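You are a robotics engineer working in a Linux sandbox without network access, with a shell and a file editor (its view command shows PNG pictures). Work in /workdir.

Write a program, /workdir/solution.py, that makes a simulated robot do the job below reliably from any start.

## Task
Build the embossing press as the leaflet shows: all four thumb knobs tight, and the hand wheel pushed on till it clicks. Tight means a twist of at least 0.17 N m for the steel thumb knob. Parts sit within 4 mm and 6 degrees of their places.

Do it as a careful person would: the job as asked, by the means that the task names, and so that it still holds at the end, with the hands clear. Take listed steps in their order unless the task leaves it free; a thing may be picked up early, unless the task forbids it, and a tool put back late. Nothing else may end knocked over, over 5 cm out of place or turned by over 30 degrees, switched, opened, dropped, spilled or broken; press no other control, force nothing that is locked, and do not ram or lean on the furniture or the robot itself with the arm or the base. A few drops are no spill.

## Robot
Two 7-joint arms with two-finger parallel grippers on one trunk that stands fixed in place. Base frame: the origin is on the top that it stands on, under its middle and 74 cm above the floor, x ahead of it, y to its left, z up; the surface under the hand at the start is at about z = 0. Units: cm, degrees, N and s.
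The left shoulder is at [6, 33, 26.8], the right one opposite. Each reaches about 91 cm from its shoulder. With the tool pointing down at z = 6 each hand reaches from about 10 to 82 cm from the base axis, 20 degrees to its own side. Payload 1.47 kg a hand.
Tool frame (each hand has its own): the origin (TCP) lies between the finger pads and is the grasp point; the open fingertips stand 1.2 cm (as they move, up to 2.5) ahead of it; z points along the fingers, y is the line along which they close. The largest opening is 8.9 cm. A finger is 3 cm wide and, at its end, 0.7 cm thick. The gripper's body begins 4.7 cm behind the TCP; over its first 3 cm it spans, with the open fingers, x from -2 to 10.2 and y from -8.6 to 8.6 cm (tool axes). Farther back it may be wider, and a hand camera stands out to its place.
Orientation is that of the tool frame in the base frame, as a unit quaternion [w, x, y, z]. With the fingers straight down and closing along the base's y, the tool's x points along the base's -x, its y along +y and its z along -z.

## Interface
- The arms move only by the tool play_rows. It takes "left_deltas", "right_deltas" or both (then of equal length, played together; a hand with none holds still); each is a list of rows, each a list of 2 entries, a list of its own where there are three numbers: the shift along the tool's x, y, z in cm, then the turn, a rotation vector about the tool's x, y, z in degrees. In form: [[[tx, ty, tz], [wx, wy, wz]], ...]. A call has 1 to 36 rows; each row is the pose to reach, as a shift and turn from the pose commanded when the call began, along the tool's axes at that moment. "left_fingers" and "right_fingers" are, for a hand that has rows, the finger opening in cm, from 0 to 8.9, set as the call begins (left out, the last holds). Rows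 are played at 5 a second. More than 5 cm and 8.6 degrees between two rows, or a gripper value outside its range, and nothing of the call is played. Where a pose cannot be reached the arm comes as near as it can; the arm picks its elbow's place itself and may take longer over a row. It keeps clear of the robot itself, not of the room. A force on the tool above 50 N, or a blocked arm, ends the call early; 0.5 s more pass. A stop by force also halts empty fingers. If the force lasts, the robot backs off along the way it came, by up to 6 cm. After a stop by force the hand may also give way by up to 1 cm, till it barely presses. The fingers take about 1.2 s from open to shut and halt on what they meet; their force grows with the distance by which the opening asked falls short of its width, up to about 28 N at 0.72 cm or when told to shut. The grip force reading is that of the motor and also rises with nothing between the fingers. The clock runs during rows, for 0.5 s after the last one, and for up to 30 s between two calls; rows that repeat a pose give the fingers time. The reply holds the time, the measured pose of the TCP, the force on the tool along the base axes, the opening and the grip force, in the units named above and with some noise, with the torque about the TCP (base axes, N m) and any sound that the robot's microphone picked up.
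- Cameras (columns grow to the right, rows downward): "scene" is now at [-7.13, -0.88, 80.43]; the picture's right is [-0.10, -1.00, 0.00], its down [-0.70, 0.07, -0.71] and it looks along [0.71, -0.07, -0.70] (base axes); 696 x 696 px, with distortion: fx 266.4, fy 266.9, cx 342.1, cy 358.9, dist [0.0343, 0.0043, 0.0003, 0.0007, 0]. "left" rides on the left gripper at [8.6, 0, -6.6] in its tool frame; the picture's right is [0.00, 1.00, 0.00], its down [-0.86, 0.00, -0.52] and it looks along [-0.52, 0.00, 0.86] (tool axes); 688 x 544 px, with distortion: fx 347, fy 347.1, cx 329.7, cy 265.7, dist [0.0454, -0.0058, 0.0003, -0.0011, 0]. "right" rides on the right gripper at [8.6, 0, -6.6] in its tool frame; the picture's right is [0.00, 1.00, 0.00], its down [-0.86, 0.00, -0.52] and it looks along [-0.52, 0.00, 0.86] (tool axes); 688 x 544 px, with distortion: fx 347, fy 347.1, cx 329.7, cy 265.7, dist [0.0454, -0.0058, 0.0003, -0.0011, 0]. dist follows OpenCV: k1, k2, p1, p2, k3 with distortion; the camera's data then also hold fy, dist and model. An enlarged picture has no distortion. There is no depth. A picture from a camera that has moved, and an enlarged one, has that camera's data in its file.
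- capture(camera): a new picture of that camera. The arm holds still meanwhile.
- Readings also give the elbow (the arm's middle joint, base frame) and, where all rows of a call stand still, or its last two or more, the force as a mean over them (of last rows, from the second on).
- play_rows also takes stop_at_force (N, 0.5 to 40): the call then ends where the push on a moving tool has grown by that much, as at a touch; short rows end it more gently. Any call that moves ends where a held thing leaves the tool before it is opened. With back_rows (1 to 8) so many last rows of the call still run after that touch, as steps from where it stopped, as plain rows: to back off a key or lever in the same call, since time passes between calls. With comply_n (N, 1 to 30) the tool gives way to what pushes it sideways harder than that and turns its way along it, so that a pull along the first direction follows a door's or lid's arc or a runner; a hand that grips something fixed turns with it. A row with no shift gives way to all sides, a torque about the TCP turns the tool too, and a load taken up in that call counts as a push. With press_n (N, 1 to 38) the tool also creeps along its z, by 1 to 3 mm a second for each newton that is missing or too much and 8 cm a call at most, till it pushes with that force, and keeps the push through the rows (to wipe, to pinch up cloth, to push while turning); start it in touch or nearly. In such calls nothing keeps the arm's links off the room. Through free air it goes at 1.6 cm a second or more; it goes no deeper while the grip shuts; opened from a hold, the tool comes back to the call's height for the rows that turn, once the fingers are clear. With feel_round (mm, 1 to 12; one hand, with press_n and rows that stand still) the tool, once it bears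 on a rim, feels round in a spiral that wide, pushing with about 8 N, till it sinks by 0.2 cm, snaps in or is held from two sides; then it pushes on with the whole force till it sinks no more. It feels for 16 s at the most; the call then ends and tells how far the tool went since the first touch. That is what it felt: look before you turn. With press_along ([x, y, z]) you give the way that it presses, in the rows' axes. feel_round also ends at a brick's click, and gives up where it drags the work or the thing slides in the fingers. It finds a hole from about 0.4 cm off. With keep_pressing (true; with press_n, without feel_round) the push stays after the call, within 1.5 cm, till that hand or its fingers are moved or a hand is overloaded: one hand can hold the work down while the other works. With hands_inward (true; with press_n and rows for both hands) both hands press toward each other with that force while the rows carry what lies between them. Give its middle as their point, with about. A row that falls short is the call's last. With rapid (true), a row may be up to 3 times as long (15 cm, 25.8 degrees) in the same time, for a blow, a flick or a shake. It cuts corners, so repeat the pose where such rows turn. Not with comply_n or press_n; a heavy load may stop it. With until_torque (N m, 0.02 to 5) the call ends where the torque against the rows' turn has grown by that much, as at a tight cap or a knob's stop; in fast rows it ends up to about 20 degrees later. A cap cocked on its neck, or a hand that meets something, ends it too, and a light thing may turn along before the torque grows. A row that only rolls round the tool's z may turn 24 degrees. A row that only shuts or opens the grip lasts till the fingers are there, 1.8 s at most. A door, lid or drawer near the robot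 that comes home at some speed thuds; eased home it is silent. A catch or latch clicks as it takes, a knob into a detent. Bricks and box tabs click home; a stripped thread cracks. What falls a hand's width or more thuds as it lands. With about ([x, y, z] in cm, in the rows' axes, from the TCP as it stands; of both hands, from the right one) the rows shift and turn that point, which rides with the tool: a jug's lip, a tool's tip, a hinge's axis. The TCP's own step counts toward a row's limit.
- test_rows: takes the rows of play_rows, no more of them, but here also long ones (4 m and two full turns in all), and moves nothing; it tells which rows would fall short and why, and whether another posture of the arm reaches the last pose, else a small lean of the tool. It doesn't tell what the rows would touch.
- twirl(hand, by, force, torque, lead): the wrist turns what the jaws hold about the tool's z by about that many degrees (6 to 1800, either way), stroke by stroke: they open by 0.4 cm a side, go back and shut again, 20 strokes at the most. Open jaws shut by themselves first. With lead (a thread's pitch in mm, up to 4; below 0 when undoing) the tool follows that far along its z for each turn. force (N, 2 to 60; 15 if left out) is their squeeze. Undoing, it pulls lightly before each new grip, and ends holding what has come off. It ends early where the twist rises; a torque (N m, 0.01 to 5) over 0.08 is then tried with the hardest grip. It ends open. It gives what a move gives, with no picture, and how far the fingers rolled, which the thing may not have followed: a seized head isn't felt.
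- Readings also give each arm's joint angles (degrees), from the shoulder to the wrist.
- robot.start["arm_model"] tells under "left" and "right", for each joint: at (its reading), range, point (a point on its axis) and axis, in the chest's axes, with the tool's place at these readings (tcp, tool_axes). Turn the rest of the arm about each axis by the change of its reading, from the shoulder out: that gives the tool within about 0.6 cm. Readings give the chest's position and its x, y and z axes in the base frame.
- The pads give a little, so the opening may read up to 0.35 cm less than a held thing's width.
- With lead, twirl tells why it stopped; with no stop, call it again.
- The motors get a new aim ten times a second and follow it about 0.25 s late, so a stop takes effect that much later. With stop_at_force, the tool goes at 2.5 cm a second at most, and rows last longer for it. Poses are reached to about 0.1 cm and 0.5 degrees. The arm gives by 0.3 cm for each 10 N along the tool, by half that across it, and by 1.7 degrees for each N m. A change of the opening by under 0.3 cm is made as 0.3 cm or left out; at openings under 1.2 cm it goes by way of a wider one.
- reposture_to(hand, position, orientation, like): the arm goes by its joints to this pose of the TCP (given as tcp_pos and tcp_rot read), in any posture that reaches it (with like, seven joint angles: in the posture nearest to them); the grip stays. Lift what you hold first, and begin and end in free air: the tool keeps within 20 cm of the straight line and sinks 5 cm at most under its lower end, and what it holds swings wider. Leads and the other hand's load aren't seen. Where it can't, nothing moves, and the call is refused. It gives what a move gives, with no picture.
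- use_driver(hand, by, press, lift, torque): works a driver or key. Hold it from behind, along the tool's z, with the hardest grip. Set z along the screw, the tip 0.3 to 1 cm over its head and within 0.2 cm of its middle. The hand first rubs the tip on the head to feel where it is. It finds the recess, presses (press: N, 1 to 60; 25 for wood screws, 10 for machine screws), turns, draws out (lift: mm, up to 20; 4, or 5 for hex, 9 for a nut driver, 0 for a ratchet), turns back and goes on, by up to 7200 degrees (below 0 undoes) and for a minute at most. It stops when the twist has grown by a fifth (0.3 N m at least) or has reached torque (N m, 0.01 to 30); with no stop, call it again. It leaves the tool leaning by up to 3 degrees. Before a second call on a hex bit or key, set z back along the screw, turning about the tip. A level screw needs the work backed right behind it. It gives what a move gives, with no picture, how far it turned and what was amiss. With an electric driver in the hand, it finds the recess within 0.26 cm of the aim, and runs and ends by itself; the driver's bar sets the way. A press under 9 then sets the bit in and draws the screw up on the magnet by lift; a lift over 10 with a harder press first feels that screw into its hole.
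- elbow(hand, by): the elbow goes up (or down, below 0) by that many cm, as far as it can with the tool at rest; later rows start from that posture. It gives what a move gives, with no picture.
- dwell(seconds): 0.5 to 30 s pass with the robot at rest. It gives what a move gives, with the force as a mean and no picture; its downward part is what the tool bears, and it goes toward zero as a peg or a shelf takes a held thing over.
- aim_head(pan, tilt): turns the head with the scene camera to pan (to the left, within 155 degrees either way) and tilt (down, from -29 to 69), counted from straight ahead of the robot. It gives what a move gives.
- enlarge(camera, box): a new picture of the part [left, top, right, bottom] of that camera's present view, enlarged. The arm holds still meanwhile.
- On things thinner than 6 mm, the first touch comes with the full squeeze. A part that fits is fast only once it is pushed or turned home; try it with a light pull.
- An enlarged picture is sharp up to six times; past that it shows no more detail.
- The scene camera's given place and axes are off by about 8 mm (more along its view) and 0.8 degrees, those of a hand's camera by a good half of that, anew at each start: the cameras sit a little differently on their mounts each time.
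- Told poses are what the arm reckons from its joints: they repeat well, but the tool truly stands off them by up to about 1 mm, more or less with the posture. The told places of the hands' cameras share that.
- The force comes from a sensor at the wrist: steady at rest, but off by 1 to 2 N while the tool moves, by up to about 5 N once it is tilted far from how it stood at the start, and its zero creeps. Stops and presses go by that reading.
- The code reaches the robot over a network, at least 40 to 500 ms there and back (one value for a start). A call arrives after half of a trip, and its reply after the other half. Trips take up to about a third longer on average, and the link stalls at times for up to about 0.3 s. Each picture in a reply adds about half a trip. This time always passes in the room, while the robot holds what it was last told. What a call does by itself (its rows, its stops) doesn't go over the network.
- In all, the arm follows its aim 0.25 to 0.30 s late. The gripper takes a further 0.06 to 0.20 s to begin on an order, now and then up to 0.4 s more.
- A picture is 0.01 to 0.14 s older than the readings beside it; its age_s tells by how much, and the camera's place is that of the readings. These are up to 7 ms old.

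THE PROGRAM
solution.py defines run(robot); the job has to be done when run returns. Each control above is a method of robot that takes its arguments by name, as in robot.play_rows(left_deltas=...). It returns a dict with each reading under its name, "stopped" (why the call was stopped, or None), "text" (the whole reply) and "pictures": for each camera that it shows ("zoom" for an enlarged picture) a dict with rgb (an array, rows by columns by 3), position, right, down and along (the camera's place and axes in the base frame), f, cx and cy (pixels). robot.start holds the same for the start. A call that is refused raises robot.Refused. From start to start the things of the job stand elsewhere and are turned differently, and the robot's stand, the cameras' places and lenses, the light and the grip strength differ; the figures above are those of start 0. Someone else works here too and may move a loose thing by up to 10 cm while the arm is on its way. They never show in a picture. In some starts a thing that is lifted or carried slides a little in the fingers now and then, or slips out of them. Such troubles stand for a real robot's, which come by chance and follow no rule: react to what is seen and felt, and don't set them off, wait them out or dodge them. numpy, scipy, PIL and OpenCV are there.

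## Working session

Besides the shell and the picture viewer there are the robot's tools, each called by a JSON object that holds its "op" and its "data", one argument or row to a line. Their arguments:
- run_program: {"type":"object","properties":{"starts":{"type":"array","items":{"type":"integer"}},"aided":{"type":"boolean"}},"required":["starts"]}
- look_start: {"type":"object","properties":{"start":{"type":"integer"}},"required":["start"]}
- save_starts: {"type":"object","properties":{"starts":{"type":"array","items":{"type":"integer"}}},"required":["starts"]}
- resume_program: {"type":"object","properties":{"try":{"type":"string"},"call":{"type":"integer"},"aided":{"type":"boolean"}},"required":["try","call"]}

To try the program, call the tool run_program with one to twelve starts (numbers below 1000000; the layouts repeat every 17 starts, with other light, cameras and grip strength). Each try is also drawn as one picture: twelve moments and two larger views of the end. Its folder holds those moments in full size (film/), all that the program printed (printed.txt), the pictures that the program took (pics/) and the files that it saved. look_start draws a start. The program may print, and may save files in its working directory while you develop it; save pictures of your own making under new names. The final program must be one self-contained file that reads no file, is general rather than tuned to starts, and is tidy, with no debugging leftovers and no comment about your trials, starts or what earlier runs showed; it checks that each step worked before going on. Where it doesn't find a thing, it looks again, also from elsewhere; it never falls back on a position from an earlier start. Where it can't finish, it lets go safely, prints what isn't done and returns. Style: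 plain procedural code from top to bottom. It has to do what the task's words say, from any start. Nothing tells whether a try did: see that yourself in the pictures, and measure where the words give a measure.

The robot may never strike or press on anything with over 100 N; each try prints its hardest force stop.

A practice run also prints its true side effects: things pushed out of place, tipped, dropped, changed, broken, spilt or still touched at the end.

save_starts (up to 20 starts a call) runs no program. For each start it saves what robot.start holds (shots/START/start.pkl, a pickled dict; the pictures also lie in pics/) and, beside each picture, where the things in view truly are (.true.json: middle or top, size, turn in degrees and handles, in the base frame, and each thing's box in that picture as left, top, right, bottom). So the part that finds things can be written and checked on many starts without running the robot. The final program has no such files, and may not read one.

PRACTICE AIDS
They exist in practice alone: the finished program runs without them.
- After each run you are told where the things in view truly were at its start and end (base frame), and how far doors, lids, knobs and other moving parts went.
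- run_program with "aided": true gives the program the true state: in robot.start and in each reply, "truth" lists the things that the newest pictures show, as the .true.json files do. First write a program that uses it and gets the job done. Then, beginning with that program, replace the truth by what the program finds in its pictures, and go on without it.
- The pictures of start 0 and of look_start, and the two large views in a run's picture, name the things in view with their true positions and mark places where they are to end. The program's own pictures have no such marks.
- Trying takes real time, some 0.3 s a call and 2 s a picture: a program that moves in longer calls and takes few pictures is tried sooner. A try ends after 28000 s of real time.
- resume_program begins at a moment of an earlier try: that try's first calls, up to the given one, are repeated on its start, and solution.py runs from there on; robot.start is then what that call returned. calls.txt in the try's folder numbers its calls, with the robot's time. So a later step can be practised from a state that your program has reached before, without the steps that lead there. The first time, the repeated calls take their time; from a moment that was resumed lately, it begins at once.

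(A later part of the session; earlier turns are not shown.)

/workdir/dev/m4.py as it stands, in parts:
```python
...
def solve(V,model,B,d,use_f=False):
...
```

View /workdir/v/a.png

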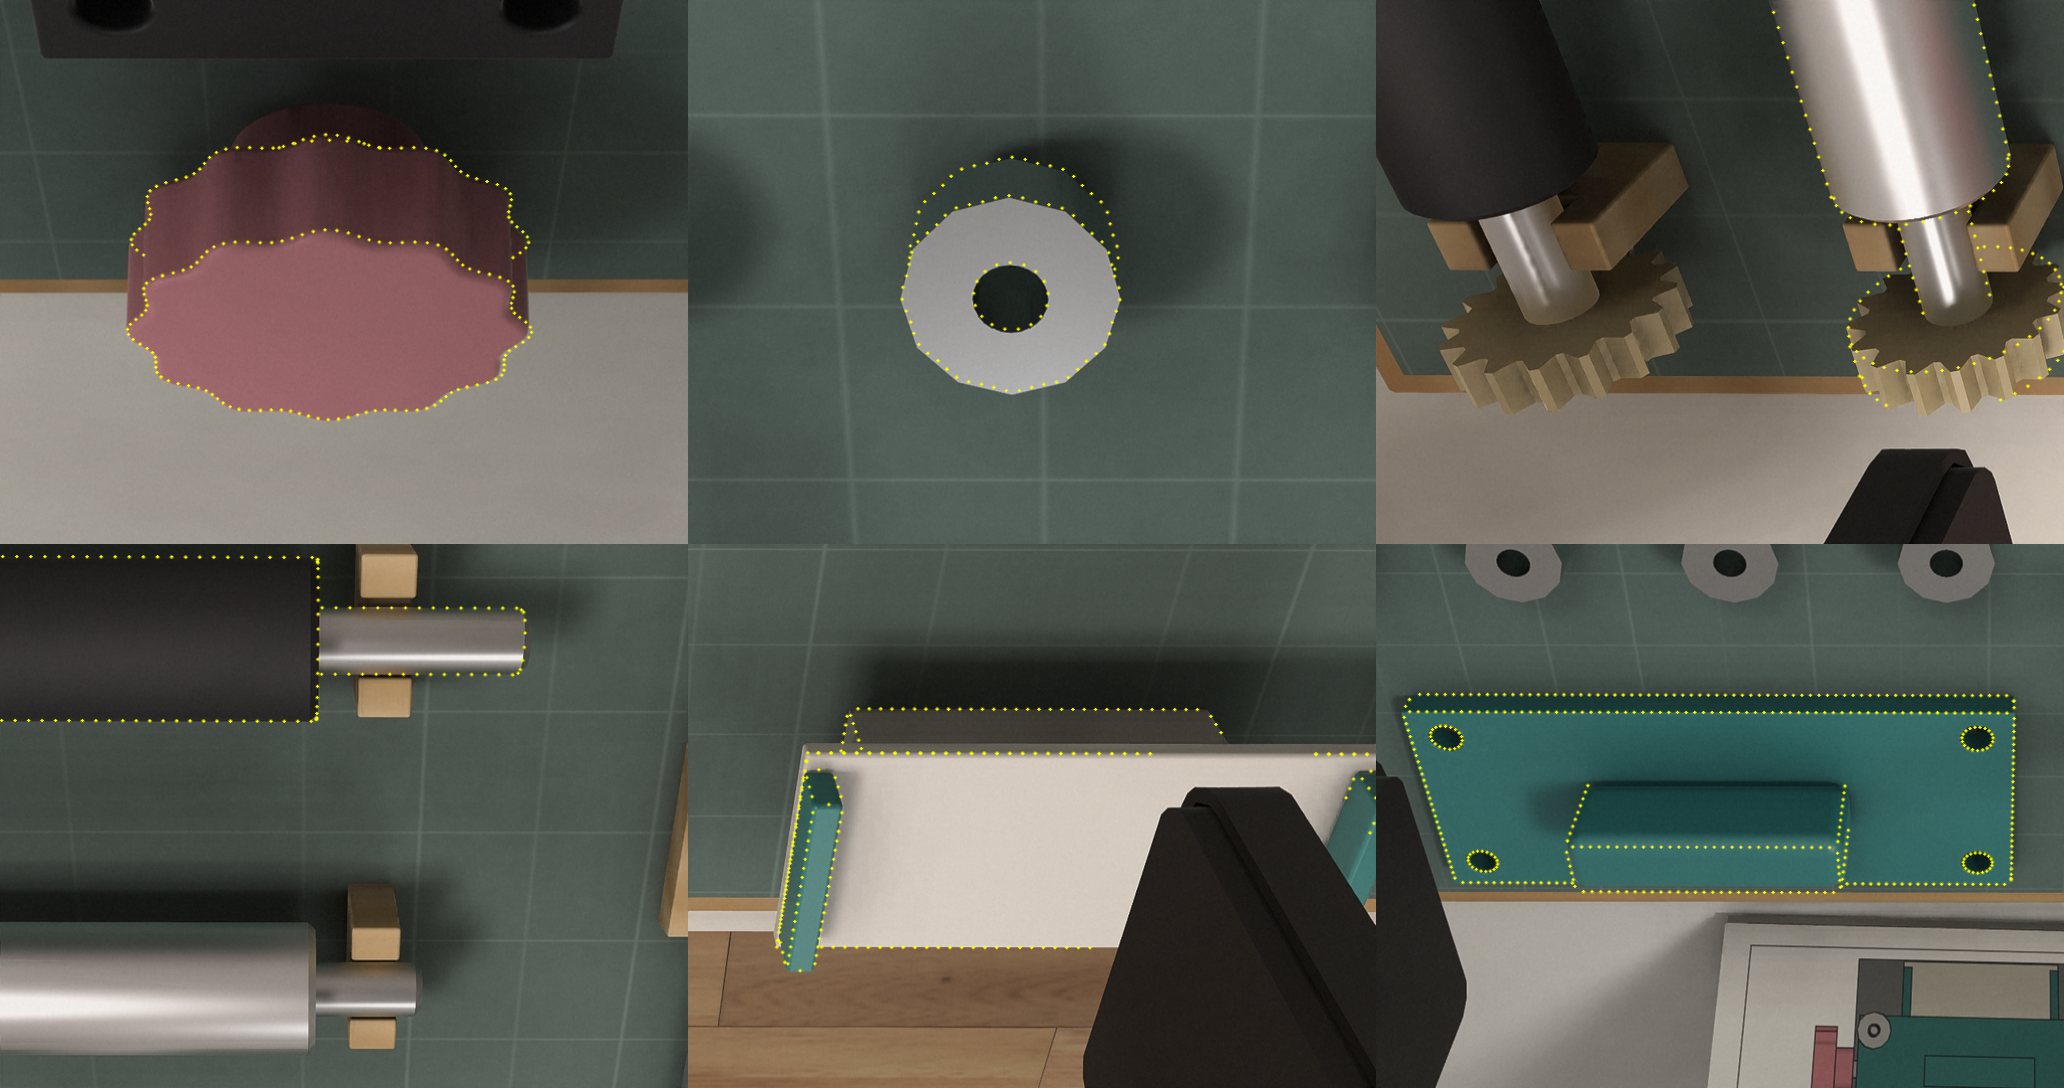

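```bash
cd /workdir/dev; cat > p1_geometry.py <<'EOF'
"""Builds the embossing press of the leaflet, step by step.

Lengths are in cm, angles in degrees, poses are 4 x 4 frames in the robot's base frame.
Each part is found by its colour, then measured by fitting the edges of its model to pictures of the hand cameras.
"""
import cv2
import numpy as np
from numpy.linalg import inv, norm
from scipy.spatial.transform import Rotation

X, Y, Z = np.eye(3)
HANDS = {'left': 1, 'right': -1}
MAT_Z = 1.5
W = {}


class Trouble(Exception):
    """A step that cannot be finished."""


# ---------------------------------------------------------------- frames and solids

def turn(axis, degrees):
    return Rotation.from_rotvec(np.asarray(axis, float) * degrees, degrees=True).as_matrix()


def turn_of(axes):
    return Rotation.from_matrix(axes[:3, :3]).as_rotvec(degrees=True)


def frame(place=(0, 0, 0), axes=np.eye(3)):
    T = np.eye(4)
    T[:3, :3], T[:3, 3] = axes, place
    return T


def nudge(v):
    return frame(v[:3], turn(v[3:], 1))


def raised(T, height):
    return frame(height * Z) @ T


def apply(T, points):
    return np.asarray(points, float) @ T[:3, :3].T + T[:3, 3]


def angle(a, b):
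    return np.degrees(np.arccos(np.clip(a @ b, -1, 1)))


def upright(yaw):
    """Tool axes with the fingers straight down; at yaw 180 the camera is on the far side."""
    return turn(Z, yaw) @ np.diag([-1., 1., -1.])


def box(x0, x1, y0, y1, z0, z1):
    low, high = np.array([x0, y0, z0], float), np.array([x1, y1, z1], float)
    return 'box', frame((low + high) / 2), abs(high - low) / 2


def rod(a, b, radius):
    a, b = np.array(a, float), np.array(b, float)
    half = norm(b - a) / 2
    z = (b - a) / (2 * half)
    return 'rod', frame((a + b) / 2, np.stack([X, np.cross(z, X), z], 1)), np.array([radius, radius, half])


def moved(T, solids):
    return [(form, T @ F, half) for form, F, half in solids]


def distance(points, solids):
    """How far each point lies outside the solids (below 0: inside)."""
    best = np.full(len(points), 99.)
    for form, F, half in solids:
        q = abs((points - F[:3, 3]) @ F[:3, :3])
        d = q - half if form == 'box' else np.stack([np.hypot(q[:, 0], q[:, 1]), q[:, 2]], 1) - half[1:]
        best = np.minimum(best, norm(np.maximum(d, 0), axis=1) + np.minimum(d.max(1), 0))
    return best


def hidden(eye, points, solids, grow=0.):
    """Which points have one of the solids between them and the eye."""
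    out = np.zeros(len(points), bool)
    for form, F, half in solids:
        half = half + grow
        o, d = (eye - F[:3, 3]) @ F[:3, :3], (points - eye) @ F[:3, :3] + 1e-9
        a, b = (-half - o) / d, (half - o) / d
        near, far = np.minimum(a, b).max(1), np.maximum(a, b).min(1)
        if form == 'rod':
            A, B = (d[:, :2] ** 2).sum(1), d[:, :2] @ o[:2]
            root = np.sqrt(np.maximum(B * B - A * (o[:2] @ o[:2] - half[0] ** 2), 0))
            near, far = np.maximum(near, (-B - root) / A), np.minimum(far, (-B + root) / A)
        out |= (near < far) & (near < 1) & (far > 0)
    return out


def spread(half, step):
    n = max(1, int(round(2 * half / step)))
    return ((np.arange(n) + .5) / n * 2 - 1) * half


def ring(F, z, radius, step, lobe=0.):
    """Points, tangents and outward directions of a circle, or of an outline with twelve lobes."""
    a = spread(np.pi, min(step / radius, .5))
    out = np.stack([np.cos(a), np.sin(a), 0 * a], 1) @ F[:3, :3].T
    r = (radius + lobe * np.cos(12 * a))[:, None]
    along = r * np.cross(F[:3, 2], out) - 12 * lobe * np.sin(12 * a)[:, None] * out
    return F[:3, 3] + r * out + z * F[:3, 2], along / norm(along, axis=1)[:, None], out


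def skin(solids, step):
    """Points all over the solids' surfaces, their edges included."""
    points = []
    for form, F, half in solids:
        axes = [np.linspace(-h, h, int(2 * h / step) + 2) for h in half]
        q = np.stack(np.meshgrid(*axes), -1).reshape(-1, 3)
        q = q[(abs(q) >= half - 1e-9).any(1)]
        if form == 'rod':
            q[:, :2] *= (abs(q[:, :2]).max(1) / np.maximum(norm(q[:, :2], axis=1), 1e-9))[:, None]
        points.append(apply(F, q))
    return np.vstack(points)


def shape(sharp, plain=(), rims=(), bevel=.02, step=.25):
    """A model: the outer edges of the sharp solids and the rims (x, y, z, radius[, lobe]) are looked for."""
    rows = []
    for form, F, half in sharp:
        if form == 'rod':
            for s in (-1, 1):
                rows += [(p, t, out, s * F[:3, 2]) for p, t, out in zip(*ring(F, s * half[2], half[0], step))]
            continue
        for k, i, j in ((0, 1, 2), (1, 2, 0), (2, 0, 1)):
            for a in (F[:3, i], -F[:3, i]):
                for b in (F[:3, j], -F[:3, j]):
                    middle = F[:3, 3] + a * half[i] + b * half[j]
                    rows += [(middle + t * F[:3, k], F[:3, k], a, b) for t in spread(half[k] - .1, step)]
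    solids = list(sharp) + list(plain)
    P, T, A, B = np.array(rows).reshape(-1, 4, 3).transpose(1, 0, 2)
    outer = (distance(P + .02 * (A - B), solids) > 0) & (distance(P + .02 * (B - A), solids) > 0)
    edges = [np.stack([P, P - bevel * (A + B) / 2 ** .5, T])[:, outer]]
    for x, y, z, radius, *lobe in rims:
        p, t, _ = ring(frame((x, y, 0)), z, radius, step * .6, *lobe)
        edges.append(np.stack([p, p, t]))
    return dict(solids=solids, edges=np.concatenate(edges, 1), rods=[s for s in sharp if s[0] == 'rod'],
                skin=skin(solids, .45), step=step)


def outline(model, eye):
    """Points and tangents of the edges that are seen from the eye, given in the model's frame."""
    edges = [model['edges']]
    for _, F, half in model['rods']:
        o = (eye - F[:3, 3]) @ F[:3, :3]
        away = np.hypot(o[0], o[1])
        if away > 1.5 * half[0]:
            z = spread(half[2], model['step'])
            for a in np.arctan2(o[1], o[0]) + np.array([-1, 1]) * np.arccos(half[0] / away):
                p = apply(F, np.outer(z, Z) + half[0] * np.array([np.cos(a), np.sin(a), 0]))
                edges.append(np.stack([p, p, np.tile(F[:3, 2], (len(z), 1))]))
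    corner, point, tangent = np.concatenate(edges, 1)
    seen = ~hidden(eye, corner, model['solids'], -.01)
    return point[seen], tangent[seen]


# ---------------------------------------------------------------- the kit and the gripper

POSTS = [(x, y) for y in (-7.8, 7.8) for x in (-2.6, 2.6)]
PINS = [(x, y, .4) for x in (-4.6, 4.6) for y in (-2.8, 2.8)] + [(x, -11.1, .3) for x in (-1.6, 1.6)]
PLATE, POST_TOP, PIN_TOP = 1.2, 9.5, 1.6
FLAT = np.eye(3)


def base_model():
    sharp = [box(-7.52, 7.52, -12.32, 9.22, -PLATE, 0)]
    sharp += [rod((x, y, 0), (x, y, POST_TOP - .1), .39) for x, y in POSTS]
    sharp += [rod((x, y, 0), (x, y, PIN_TOP - .2), r) for x, y, r in PINS]
    cleats = [box(s * 7.55, s * 8.55, -3.55, .45, -PLATE, -.3) for s in (-1, 1)]
    cleats += [box(-2, 2, y, y + 1, -PLATE, -.3) for y in (-13.35, 9.25)]
    tips = [(x, y, POST_TOP, .29) for x, y in POSTS] + [(x, y, PIN_TOP, .6 * r) for x, y, r in PINS]
    model = shape(sharp, cleats, tips, bevel=0)
    corner, point, _ = model['edges']
    point[abs(corner[:, 2]) < 1e-6, 2] -= .09
    return dict(model, paint={'grey': sharp[:1], 'wood': cleats}, rests=[FLAT], repeat=360)


def block_model(height, notch, colour):
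    sharp = [box(-3.6, 3.6, -1.1, 1.1, 0, height - notch)]
    if notch:
        sharp += [box(s * .62, s * 3.6, -1.1, 1.1, height - notch, height) for s in (-1, 1)]
    holes = [(x, 0, z, .485) for x in (-2.6, 2.6) for z in (0, height)]
    return dict(shape(sharp, rims=holes), paint={colour: sharp}, rests=[FLAT], repeat=180)


def roller_model(end, colour):
    body, shaft = rod((0, -6.52, 0), (0, 6.52, 0), 1.4), rod((0, -9.1, 0), (0, end, 0), .57)
    gear = rod((0, -10.1, 0), (0, -9.1, 0), 1.82)
    return dict(shape([body, shaft], [gear], bevel=.05), paint={colour: [body], 'wood': [gear]},
                rests=[FLAT], repeat=360)


def table_model():
    top, rib = box(-2.8, 2.8, -5.8, 5.8, 3.1, 3.5), box(-1, 1, -4, 4, 0, 3.1)
    rails = [box(-2.4, 2.4, s * 5.2, s * 5.8, 3.5, 4.4) for s in (-1, 1)]
    return dict(shape([top, rib] + rails), paint={'white': [top], 'teal': rails}, rests=[FLAT], repeat=180)


def bridge_model():
    plate, handle = box(-3.6, 3.6, -8.9, 8.9, 0, .8), box(-1, 1, -4, 4, .8, 3.4)
    holes = [(x, y, z, .46) for x, y in POSTS for z in (0, .8)]
    return dict(shape([plate], [handle], holes, bevel=.01), paint={'teal': [plate, handle]}, rests=[FLAT], repeat=180)


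def knob_model():
    head, neck = rod((0, 0, .6), (0, 0, 1.7), 1.2), rod((0, 0, 0), (0, 0, .6), .8)
    rims = [(0, 0, .6, 1.225, .02), (0, 0, 1.7, 1.225, .02), (0, 0, 1.7, .425)]
    return dict(shape([], [head, neck], rims, step=.12), paint={'steel': [rod((0, 0, 1.65), (0, 0, 1.7), 1.2)]},
                rests=[FLAT], repeat=30)


def guard_model():
    sharp = [box(-2.6, 2.6, -1.4, 0, 0, 7.6), box(-2.6, 2.6, -1.4, 1.4, 7.6, 8)]
    sharp += [box(s * 2.2, s * 2.6, 0, 1.4, 0, 7.6) for s in (-1, 1)]
    return dict(shape(sharp), paint={'pink': sharp}, rests=[FLAT], repeat=360)


def wheel_model():
    hub, disc = rod((0, 0, 0), (0, 0, .9), 1.4), rod((0, 0, .9), (0, 0, 2.4), 2.65)
    rims = [(0, 0, z, 2.76, .115) for z in (.92, 2.38)]
    return dict(shape([hub], [disc], rims, step=.2), paint={'pink': [hub, disc]}, rests=[FLAT], repeat=30)


KIT = {
    'base': base_model(),
    'lower block': block_model(2.6, 1.2, 'teal'),
    'steel roller': roller_model(8.78, 'grey'),
    'feed table': table_model(),
    'tall block': block_model(3.4, 1.2, 'white'),
    'rubber roller': roller_model(10.35, 'black'),
    'pressure block': block_model(1.2, 0, 'black'),
    'bridge': bridge_model(),
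    'thumb knob': knob_model(),
    'gear guard': guard_model(),
    'hand wheel': wheel_model(),
}

# The leaflet's steps in their order: the parts' seats in the frame of the press's base.
SEATS = {
    'lower block': [(0, -7.8, 0), (0, 7.8, 0)],
    'steel roller': [(0, 0, 1.97)],
    'feed table': [(-4.6, 0, 0), (4.6, 0, 0)],
    'tall block': [(0, -7.8, 2.6), (0, 7.8, 2.6)],
    'rubber roller': [(0, 0, 5.37)],
    'pressure block': [(0, -7.8, 6), (0, 7.8, 6)],
    'bridge': [(0, 0, 7.2)],
    'thumb knob': [(x, y, 8) for x, y in POSTS],
    'gear guard': [(0, -10.4, 0)],
    'hand wheel': [(0, 9, 5.37)],
}


def fingertip(width):
    """How far the fingertips stand ahead of the TCP at this opening."""
    return np.sqrt(5.5 ** 2 - ((width - 1.8) / 2) ** 2) - 3


def gripper(width):
    """The hand's solids in the tool frame."""
    tip, inner, elbow = fingertip(width), width / 2, 5.3 + .37 * width
    solids = [box(-2.2, 2.2, -5, 5, -7.5, -4.7), box(-3.7, 3.7, -5, 5, -20, -7.5), box(4, 10.7, -1.6, 1.6, -13, -6.5)]
    for s in (-1, 1):
        solids += [box(-1.5, 1.5, s * inner, s * (inner + .7), tip - 4, tip),
                   box(-.8, .8, s * (inner + .7), s * (inner + 1.35), tip - 4, tip - .85),
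                   box(-1.3, 1.3, s * min(inner, 2.2 + inner / 3), s * (inner + 1.9), -4.7, tip - 4),
                   box(-.6, .6, s * inner, s * (inner + elbow + 1.9) / 2, -8, tip - 4.8),
                   box(-.6, .6, s * inner, s * elbow, -8, tip - 6)]
    return solids


EOF
cat > p2_vision.py <<'EOF'
# ---------------------------------------------------------------- pictures

def make_view(picture, hand, tool, width):
    axes = np.stack([picture['right'], picture['down'], picture['along']], 1)
    image = cv2.GaussianBlur(np.sqrt(picture['rgb'].astype(np.float32)) * 16, (0, 0), .8)
    view = dict(hand=hand, tool=tool, image=image, dist=picture.get('dist', np.zeros(5)),
                told=frame(picture['position'], Rotation.from_matrix(axes).as_matrix()),
                told_focal=np.array([picture['f'], picture.get('fy', picture['f'])]),
                centre=np.array([picture['cx'], picture['cy']]), hand_solids=moved(tool, gripper(width)[3:]))
    return corrected(view, W['mount'][hand])


def corrected(view, mount):
    """The view with its camera put right by mount: shift, turn, and focal length in per cent."""
    return dict(view, camera=view['told'] @ nudge(mount[:6]), focal=view['told_focal'] * (1 + mount[6] / 100))


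def project(view, points):
    """Pixels and depths of points."""
    q = (np.asarray(points, float) - view['camera'][:3, 3]) @ view['camera'][:3, :3]
    x, y = q[:, :2].T / np.maximum(q[:, 2], .1)
    k1, k2, p1, p2, k3 = view['dist']
    r2 = np.minimum(x * x + y * y, 3.)
    g = 1 + r2 * (k1 + r2 * (k2 + r2 * k3))
    bent = np.stack([x * g + 2 * p1 * x * y + p2 * (r2 + 2 * x * x), y * g + p1 * (r2 + 2 * y * y) + 2 * p2 * x * y], 1)
    return bent * view['focal'] + view['centre'], q[:, 2]


def ground(view, pixel, height):
    """Where the pixel's ray meets the level plane at that height."""
    eye, q = view['camera'][:3, 3], np.append((pixel - view['centre']) / view['focal'], 1)
    for _ in range(4):
        q[:2] += (pixel - project(view, [apply(view['camera'], q)])[0][0]) / view['focal']
    ray = view['camera'][:3, :3] @ q
    return eye + ray * (height - eye[2]) / min(ray[2], -.05)


def in_sight(view, points, cover=()):
    uv, depth = project(view, points)
    ok = (depth > 1) & (uv > 4).all(1) & (uv < np.array(view['image'].shape[1::-1]) - 5).all(1)
    eye = view['camera'][:3, 3]
    return ok & ~hidden(eye, points, view['hand_solids'], .07) & ~hidden(eye, points, cover, -.03)


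def sample(image, uv):
    flat = uv.astype(np.float32).reshape(len(uv), -1, 2)
    values = cv2.remap(image, flat[..., 0], flat[..., 1], cv2.INTER_LINEAR, borderMode=cv2.BORDER_REPLICATE)
    return values.reshape(uv.shape[:-1] + image.shape[2:])


def ramp(value, zero, one):
    return np.clip((value - zero) / (one - zero), 0, 1)


def colours(view):
    """For each colour of the kit, how much each pixel shows it, judged against the green mat."""
    if 'colours' not in view:
        r, g, b = 2 * np.log(cv2.GaussianBlur(view['image'], (0, 0), .6).transpose(2, 0, 1) / 16 + .1)
        red, blue = r - g, b - g
        if view['hand'] not in W['mat']:
            mat = (g > 3.7) & (g < np.percentile(g, 90) - .35) & (red < -.03) & (red > -.33)
            W['mat'][view['hand']] = np.median(red[mat]), np.median(blue[mat]), np.median(g[mat])
        mat_red, mat_blue, level = W['mat'][view['hand']]
        red, blue = red - mat_red, blue - mat_blue
        mat = (abs(red) < .04) & (abs(blue) < .06) & (abs(g - level) < .7)
        light = g - (np.percentile(g[mat], 60) if mat.mean() > .03 else level)
        steel = ramp(red, .05, .11) * ramp(red, .36, .28) * ramp(blue, -.13, -.05)
        view['colours'] = dict(
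            steel=steel, grey=steel * ramp(light, -.3, -.1), white=steel * ramp(light, 0, .3),
            black=steel * ramp(light, -.05, -.25), teal=ramp(red, -.14, -.26),
            pink=ramp(red, .32, .42) * ramp(blue, -.06, .02), wood=ramp(red, .12, .2) * ramp(blue, -.06, -.14))
    return view['colours']


def match_edges(view, model, T, reach, cover=()):
    """Pairs the model's visible edge points with edges of the picture within reach (cm) of them."""
    point, tangent = outline(model, apply(inv(T), view['camera'][:3, 3]))
    seen = in_sight(view, apply(T, point), cover)
    if seen.sum() < 3:
        return dict(point=np.zeros((0, 3)), at=np.zeros((0, 2)), normal=np.zeros((0, 2)), scale=np.ones(0), count=0)
    point, tangent = point[seen], tangent[seen]
    uv, depth = project(view, apply(T, point))
    along = project(view, apply(T, point + .01 * tangent))[0] - uv
    along /= norm(along, axis=1)[:, None] + 1e-12
    normal, scale = along[:, ::-1] * [1, -1], view['focal'][0] / depth
    span = max(1.5, reach * np.median(scale))
    s = np.arange(-np.ceil(span) - 2, np.ceil(span) + 2.1, .5)
    strip = sample(view['image'], uv[:, None, None] + s[:, None, None] * normal[:, None, None]
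                   + np.array([[-1.5], [0], [1.5]]) * along[:, None, None])
    across = norm(strip[:, 2:].mean(2) - strip[:, :-2].mean(2), axis=2)
    lengthwise = norm(strip[:, 1:-1, 2] - strip[:, 1:-1, 0], axis=2) / 3
    s = s[1:-1]
    peak = (across >= np.roll(across, 1, 1)) & (across > np.roll(across, -1, 1)) & (abs(s) <= span)
    merit = peak * (across > 2.5) * (across > 2 * lengthwise) * np.minimum(across, 30) ** .5 * np.exp(-(s / span) ** 2)
    i, k = np.arange(len(uv)), merit.argmax(1).clip(1, len(s) - 2)
    a, b, c = across[i, k - 1], across[i, k], across[i, k + 1]
    at = uv + (s[k] + .25 * (a - c) / np.minimum(a - 2 * b + c, -1e-6))[:, None] * normal
    found = merit[i, k] > 0
    return dict(point=point[found], at=at[found], normal=normal[found], scale=scale[found], count=len(point))


def misfit(view, T, match):
    return ((project(view, apply(T, match['point']))[0] - match['at']) * match['normal']).sum(1) / match['scale']


def adjust(x, leeway, misfits, reach):
    """Robust least squares for x, which is expected within leeway of zero."""
    r = misfits(x)
    J = np.stack([(misfits(x + e * 1e-3) - r) / 1e-3 for e in np.eye(len(x))], 1)
    prior, step = 1 / np.asarray(leeway, float) ** 2, np.zeros(len(x))
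    for _ in range(6):
        weight = 1 / (1 + ((r + J @ step) / (reach / 3)) ** 2) / max(.07, reach / 2) ** 2
        step = np.linalg.solve(J.T @ (J * weight[:, None]) + np.diag(prior), -J.T @ (weight * r) - prior * x)
    return x + step


def fit(views, kind, T, leeway, reach, cover=(), axes=None):
    """Fits a thing's pose to the views, and tells which share of its edges is then borne out.

    leeway holds three shifts and three turns about the thing's middle, along the given axes or the base's.
    """
    model = KIT[kind]
    pivot = frame(apply(T, model['skin'].mean(0)), np.eye(3) if axes is None else axes)
    inner, x = inv(pivot) @ T, np.zeros(6)
    for reach in [r for r in (1, .7, .5, .35, .25, .17, .12, .08, .07) if r <= reach]:
        matches = [match_edges(view, model, pivot @ nudge(x) @ inner, reach, cover) for view in views]

        def misfits(x):
            return np.concatenate([misfit(v, pivot @ nudge(x) @ inner, m) for v, m in zip(views, matches)])

        x = adjust(x, leeway, misfits, reach)
    close = np.maximum(.06, 1 / np.concatenate([m['scale'] for m in matches]))
    return pivot @ nudge(x) @ inner, (abs(misfits(x)) < close).sum() / max(25, sum(m['count'] for m in matches))


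def silhouettes(view, model, T):
    """For each of the model's colours, the outlines in the picture of the solids that have it."""
    return {colour: [cv2.convexHull(project(view, apply(T, skin([solid], 99 if solid[0] == 'box' else .6)))[0]
                                    .astype(np.float32))[:, 0] for solid in solids]
            for colour, solids in model['paint'].items()}


def colour_match(view, kind, T, slack, cover=()):
    """How well the thing's colours fill its outline and end there, at the best place within slack pixels of T."""
    hulls = silhouettes(view, KIT[kind], T)
    corners = np.vstack([hull for group in hulls.values() for hull in group])
    depth = project(view, [T[:3, 3]])[1][0]
    rim = int(np.clip(.45 * view['focal'][0] / max(depth, 1), 2, 30))
    low, high = np.floor(corners.min(0)).astype(int) - rim, np.ceil(corners.max(0)).astype(int) + rim
    size = tuple(high - low + 1)
    if max(size) > 900:
        return 0., T
    score, total, taken = 0., 1e-6, np.zeros(size[::-1], np.uint8)
    for colour in reversed(hulls):
        inside = np.zeros_like(taken)
        for hull in hulls[colour]:
            cv2.fillConvexPoly(inside, np.round((hull - low) * 8).astype(np.int32), 1, shift=3)
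        around = cv2.dilate(inside, cv2.getStructuringElement(cv2.MORPH_ELLIPSE, (2 * rim + 1,) * 2)) - inside
        stencil = (inside - .5 * around * min(2., inside.sum() / max(1, around.sum()))) * (1 - taken)
        taken |= inside
        shift = np.float32([[1, 0, slack - low[0]], [0, 1, slack - low[1]]])
        window = cv2.warpAffine(colours(view)[colour], shift, (size[0] + 2 * slack, size[1] + 2 * slack))
        score = score + cv2.matchTemplate(window, stencil.astype(np.float32), cv2.TM_CCORR)
        total += np.maximum(stencil, 0).sum()
    _, best, _, place = cv2.minMaxLoc(score / total)
    middle = apply(T, KIT[kind]['skin'].mean(0))
    there = ground(view, project(view, [middle])[0][0] + np.array(place) - slack, middle[2])
    return best, frame(there - middle) @ T


def resting(kind, axes, place, floor=MAT_Z):
    """The pose of a thing that lies on the floor with these axes and its middle over the place."""
    points = KIT[kind]['skin'] @ axes.T
    return frame(np.append(place[:2] - points.mean(0)[:2], floor - points[:, 2].min()), axes)


ON_MAT = (3, 3, .05, .3, .3, 30)


def search(view, kind, cover=()):
    """All the places where the view shows a thing of this kind lying, as (merit, pose), the best first."""
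    model, found = KIT[kind], []
    mask = (colours(view)[next(iter(model['paint']))] > .5).astype(np.uint8)
    mask = cv2.morphologyEx(mask, cv2.MORPH_OPEN, np.ones((3, 3), np.uint8))
    _, _, stats, middles = cv2.connectedComponentsWithStats(mask)
    sides = np.sort(np.ptp(skin(next(iter(model['paint'].values())), 99), axis=0))
    floor = MAT_Z + (.58 if 'roller' in kind else 0)
    for (_, _, width, height, area), middle in zip(stats[1:], middles[1:]):
        place = ground(view, middle, MAT_Z + 1.5)
        scale = view['focal'][0] / project(view, [place])[1][0]
        share = area / scale ** 2 / (sides[1] * sides[2])
        if not (.25 < share < 6 and 20 < place[0] < 68 and abs(place[1]) < 65):
            continue
        slack = int(max(1.5 * scale, (max(width, height) - sides[1] * scale) / 2))
        tries = [colour_match(view, kind, resting(kind, turn(Z, yaw) @ rest, place, floor), slack)
                 for rest in model['rests'] for yaw in range(0, model['repeat'], 10)]
        for score, T in sorted(tries, key=lambda t: -t[0])[:4]:
            if score > .35:
                T, share = fit([view], kind, T, ON_MAT, .7, cover)
                found.append((share * colour_match(view, kind, T, 2)[0], T))
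    return sorted(found, key=lambda t: -t[0])


EOF
cat > t1.py <<'EOF'
import pickle,time,sys
exec(open('p1_geometry.py').read()+open('p2_vision.py').read())
np.set_printoptions(precision=2,suppress=True,linewidth=200)
MOUNT=frame((8.63,0,-6.62),Rotation.from_euler('xyz',[-31.15,0,90],degrees=True).as_matrix())
def draw(view,items,up=1):
    im=cv2.resize(np.clip((view['image']/16)**2,0,255).astype(np.uint8),None,fx=up,fy=up,interpolation=cv2.INTER_CUBIC)
    for k,T in items:
        p,t=outline(KIT[k],apply(inv(T),view['camera'][:3,3])); p=apply(T,p); p=p[in_sight(view,p)]
        for u in (project(view,p)[0]+.5)*up-.5: cv2.circle(im,(int(round(u[0]*16)),int(round(u[1]*16))),10,(255,255,0),-1,cv2.LINE_AA,4)
    return im
def mk(p,h):
    v=frame(p['position'],np.stack([p['right'],p['down'],p['along']],1))
    return make_view(p,h,v@inv(MOUNT),8.9)
if __name__=='__main__':
  ims=[]
  for st in (4,12):
    P={p[0]:p[2] for p in pickle.load(open(f'/workdir/runs/007_start{st}/pics.pkl','rb'))}
    W.update(mount={h:np.zeros(7) for h in HANDS},mat={})
    for h in HANDS:
        v=mk(P[h+'_survey'],h); items=[]; t=time.time()
        for k in KIT:
            f=search(v,k); u=[]
            for m,T in f:
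                if all(norm(T[:3,3]-U[:3,3])>1.5 for _,U in u): u.append((m,T))
            print(st,h,k,' | '.join(f'{m:.2f} {T[:2,3]} {turn_of(T)[2]:.0f}' for m,T in u if m>.15))
            items+=[(k,T) for m,T in u if m>.4]
        print(time.time()-t,W['mat']); ims.append(draw(v,items))
  cv2.imwrite('/workdir/v/a.png',np.vstack([np.hstack(ims[:2]),np.hstack(ims[2:])])[...,::-1])
EOF
python3 t1.py
```

```text
4 left base 0.43 [41.07 -5.97] -1 | 0.28 [40.98 -8.91] 179
4 left lower block 0.64 [54.76 11.2 ] 179 | 0.24 [23.45 16.32] 97
4 left steel roller 0.21 [61.57 -1.34] 179 | 0.18 [56.4  17.17] 90
4 left feed table 0.70 [56.55  0.44] -1
4 left tall block 0.58 [54.84 17.07] 179 | 0.24 [54.87 -1.07] 90
4 left rubber roller 
4 left pressure block 0.59 [54.86 22.86] -1
4 left bridge 0.67 [36.16 16.22] -1
4 left thumb knob 0.73 [45.55 25.87] 29 | 0.65 [45.44 14.87] 5 | 0.63 [45.37  9.37] -2 | 0.63 [45.5  20.36] -3 | 0.16 [55.73 22.78] -0
4 left gear guard 0.35 [54.74 27.65] -89
4 left hand wheel 0.69 [55.11 28.26] -1
3.8928279876708984 {'left': (np.float32(-0.17933774), np.float32(-0.09396458), np.float32(4.667714))}
4 right base 0.60 [40.93 -6.42] -0 | 0.28 [40.91 -9.53] 180 | 0.16 [ 21.81 -27.23] -0
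4 right lower block 0.72 [ 54.34 -26.13] -0 | 0.16 [54.44  8.45] 2 | 0.16 [35.71 10.58] 168
4 right steel roller 0.45 [29.84  5.5 ] -0 | 0.41 [ 43.67 -34.03] -0 | 0.19 [ 57.89 -14.49] -0 | 0.18 [23.69  8.56] 54
4 right feed table 0.88 [56.4  -0.45] -0 | 0.79 [ 56.34 -15.3 ] -0 | 0.27 [ 43.37 -16.34] 90 | 0.26 [ 45.77 -14.06] -1 | 0.18 [22.5   7.34] 54 | 0.15 [24.27  7.06] 73
4 right tall block 0.65 [ 54.32 -32.06] -0 | 0.31 [ 43.24 -31.16] 90 | 0.22 [ 54.69 -13.65] 90 | 0.22 [54.8   1.19] 90 | 0.21 [ 54.66 -16.25] 89 | 0.17 [ 43.22 -36.91] 79
4 right rubber roller 0.61 [ 36.53 -33.9 ] -0
4 right pressure block 0.36 [ 36.09 -31.13] 88 | 0.28 [ 35.91 -38.27] 100 | 0.20 [22.25 13.78] 144
4 right bridge 
4 right thumb knob 0.83 [45.06  8.63] 13 | 0.33 [ 51.68 -37.88] 3
4 right gear guard 0.64 [ 54.21 -44.  ] -0
4 right hand wheel 0.27 [ 54.62 -46.06] -5
6.665248155593872 {'left': (np.float32(-0.17933774), np.float32(-0.09396458), np.float32(4.667714)), 'right': (np.float32(-0.1622963), np.float32(-0.083679914), np.float32(4.5835133))}
12 left base 0.55 [41.46 13.23] -0 | 0.27 [41.4   9.99] 180
12 left lower block 0.59 [54.99 30.37] -0 | 0.53 [54.88 -6.2 ] 0 | 0.19 [24.82 15.32] 91
12 left steel roller 0.24 [55.6  18.75] 180 | 0.24 [57.93 36.17] -90 | 0.19 [55.85 36.16] 89 | 0.17 [61.97  8.77] 180 | 0.16 [ 44.53 -14.51] -176
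12 left feed table 0.84 [56.84  4.74] 0 | 0.78 [56.89 19.49] 180 | 0.36 [46.35 16.76] 1 | 0.17 [29.53 -6.42] -0
12 left tall block 0.73 [55.03 36.32] -0 | 0.24 [58.56 20.96] 90 | 0.23 [55.48 20.99] 90 | 0.22 [ 44.04 -11.09] 88 | 0.20 [55.15  3.65] 90
12 left rubber roller 0.31 [ 37.1  -14.56] 180
12 left pressure block 0.69 [55.03 42.28] -0 | 0.36 [ 36.72 -13.17] 90
12 left bridge 0.87 [36.21 35.46] -0
12 left thumb knob 0.78 [45.64 45.04] 1 | 0.78 [45.62 39.51] 23 | 0.70 [45.56 28.47] 25 | 0.69 [45.6  33.99] 27
12 left gear guard 0.23 [54.71 46.2 ] 162
12 left hand wheel 0.64 [55.14 47.82] -0
6.26343035697937 {'left': (np.float32(-0.06514096), np.float32(-0.15447092), np.float32(4.418508))}
12 right base 0.17 [ 53.04 -34.76] 89 | 0.16 [ 56.14 -34.79] -91 | 0.15 [ 57.65 -35.82] -1
12 right lower block 0.88 [55.17 -6.61] -0
12 right steel roller 0.36 [ 44.17 -14.53] -2 | 0.28 [ 44.47 -16.3 ] -180
12 right feed table 0.59 [57.21  4.26] -1 | 0.19 [46.62  4.1 ] -1 | 0.15 [24.86  6.99] 79 | 0.15 [58.61  2.64] 89
12 right tall block 0.83 [ 55.11 -12.53] -1 | 0.24 [48.21  5.13] 90 | 0.22 [ 44.07 -11.52] 89 | 0.22 [ 44. -17.] 89 | 0.18 [55.8   4.37] 89
12 right rubber roller 0.65 [ 37.35 -14.49] -1 | 0.27 [29.07 -6.86] 84
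12 right pressure block 0.55 [ 55.01 -18.34] -3 | 0.54 [30.53 -7.15] 10 | 0.44 [ 36.47 -17.01] 89 | 0.30 [ 36.72 -10.39] 82 | 0.16 [24.02 13.31] 143
12 right bridge 
12 right thumb knob 0.17 [ 55.87 -18.48] 15
12 right gear guard 0.89 [ 55.   -24.47] 180
12 right hand wheel 0.19 [ 55.05 -24.47] 17
4.933481216430664 {'left': (np.float32(-0.06514096), np.float32(-0.15447092), np.float32(4.418508)), 'right': (np.float32(-0.09343481), np.float32(-0.12970543), np.float32(4.471875))}
```

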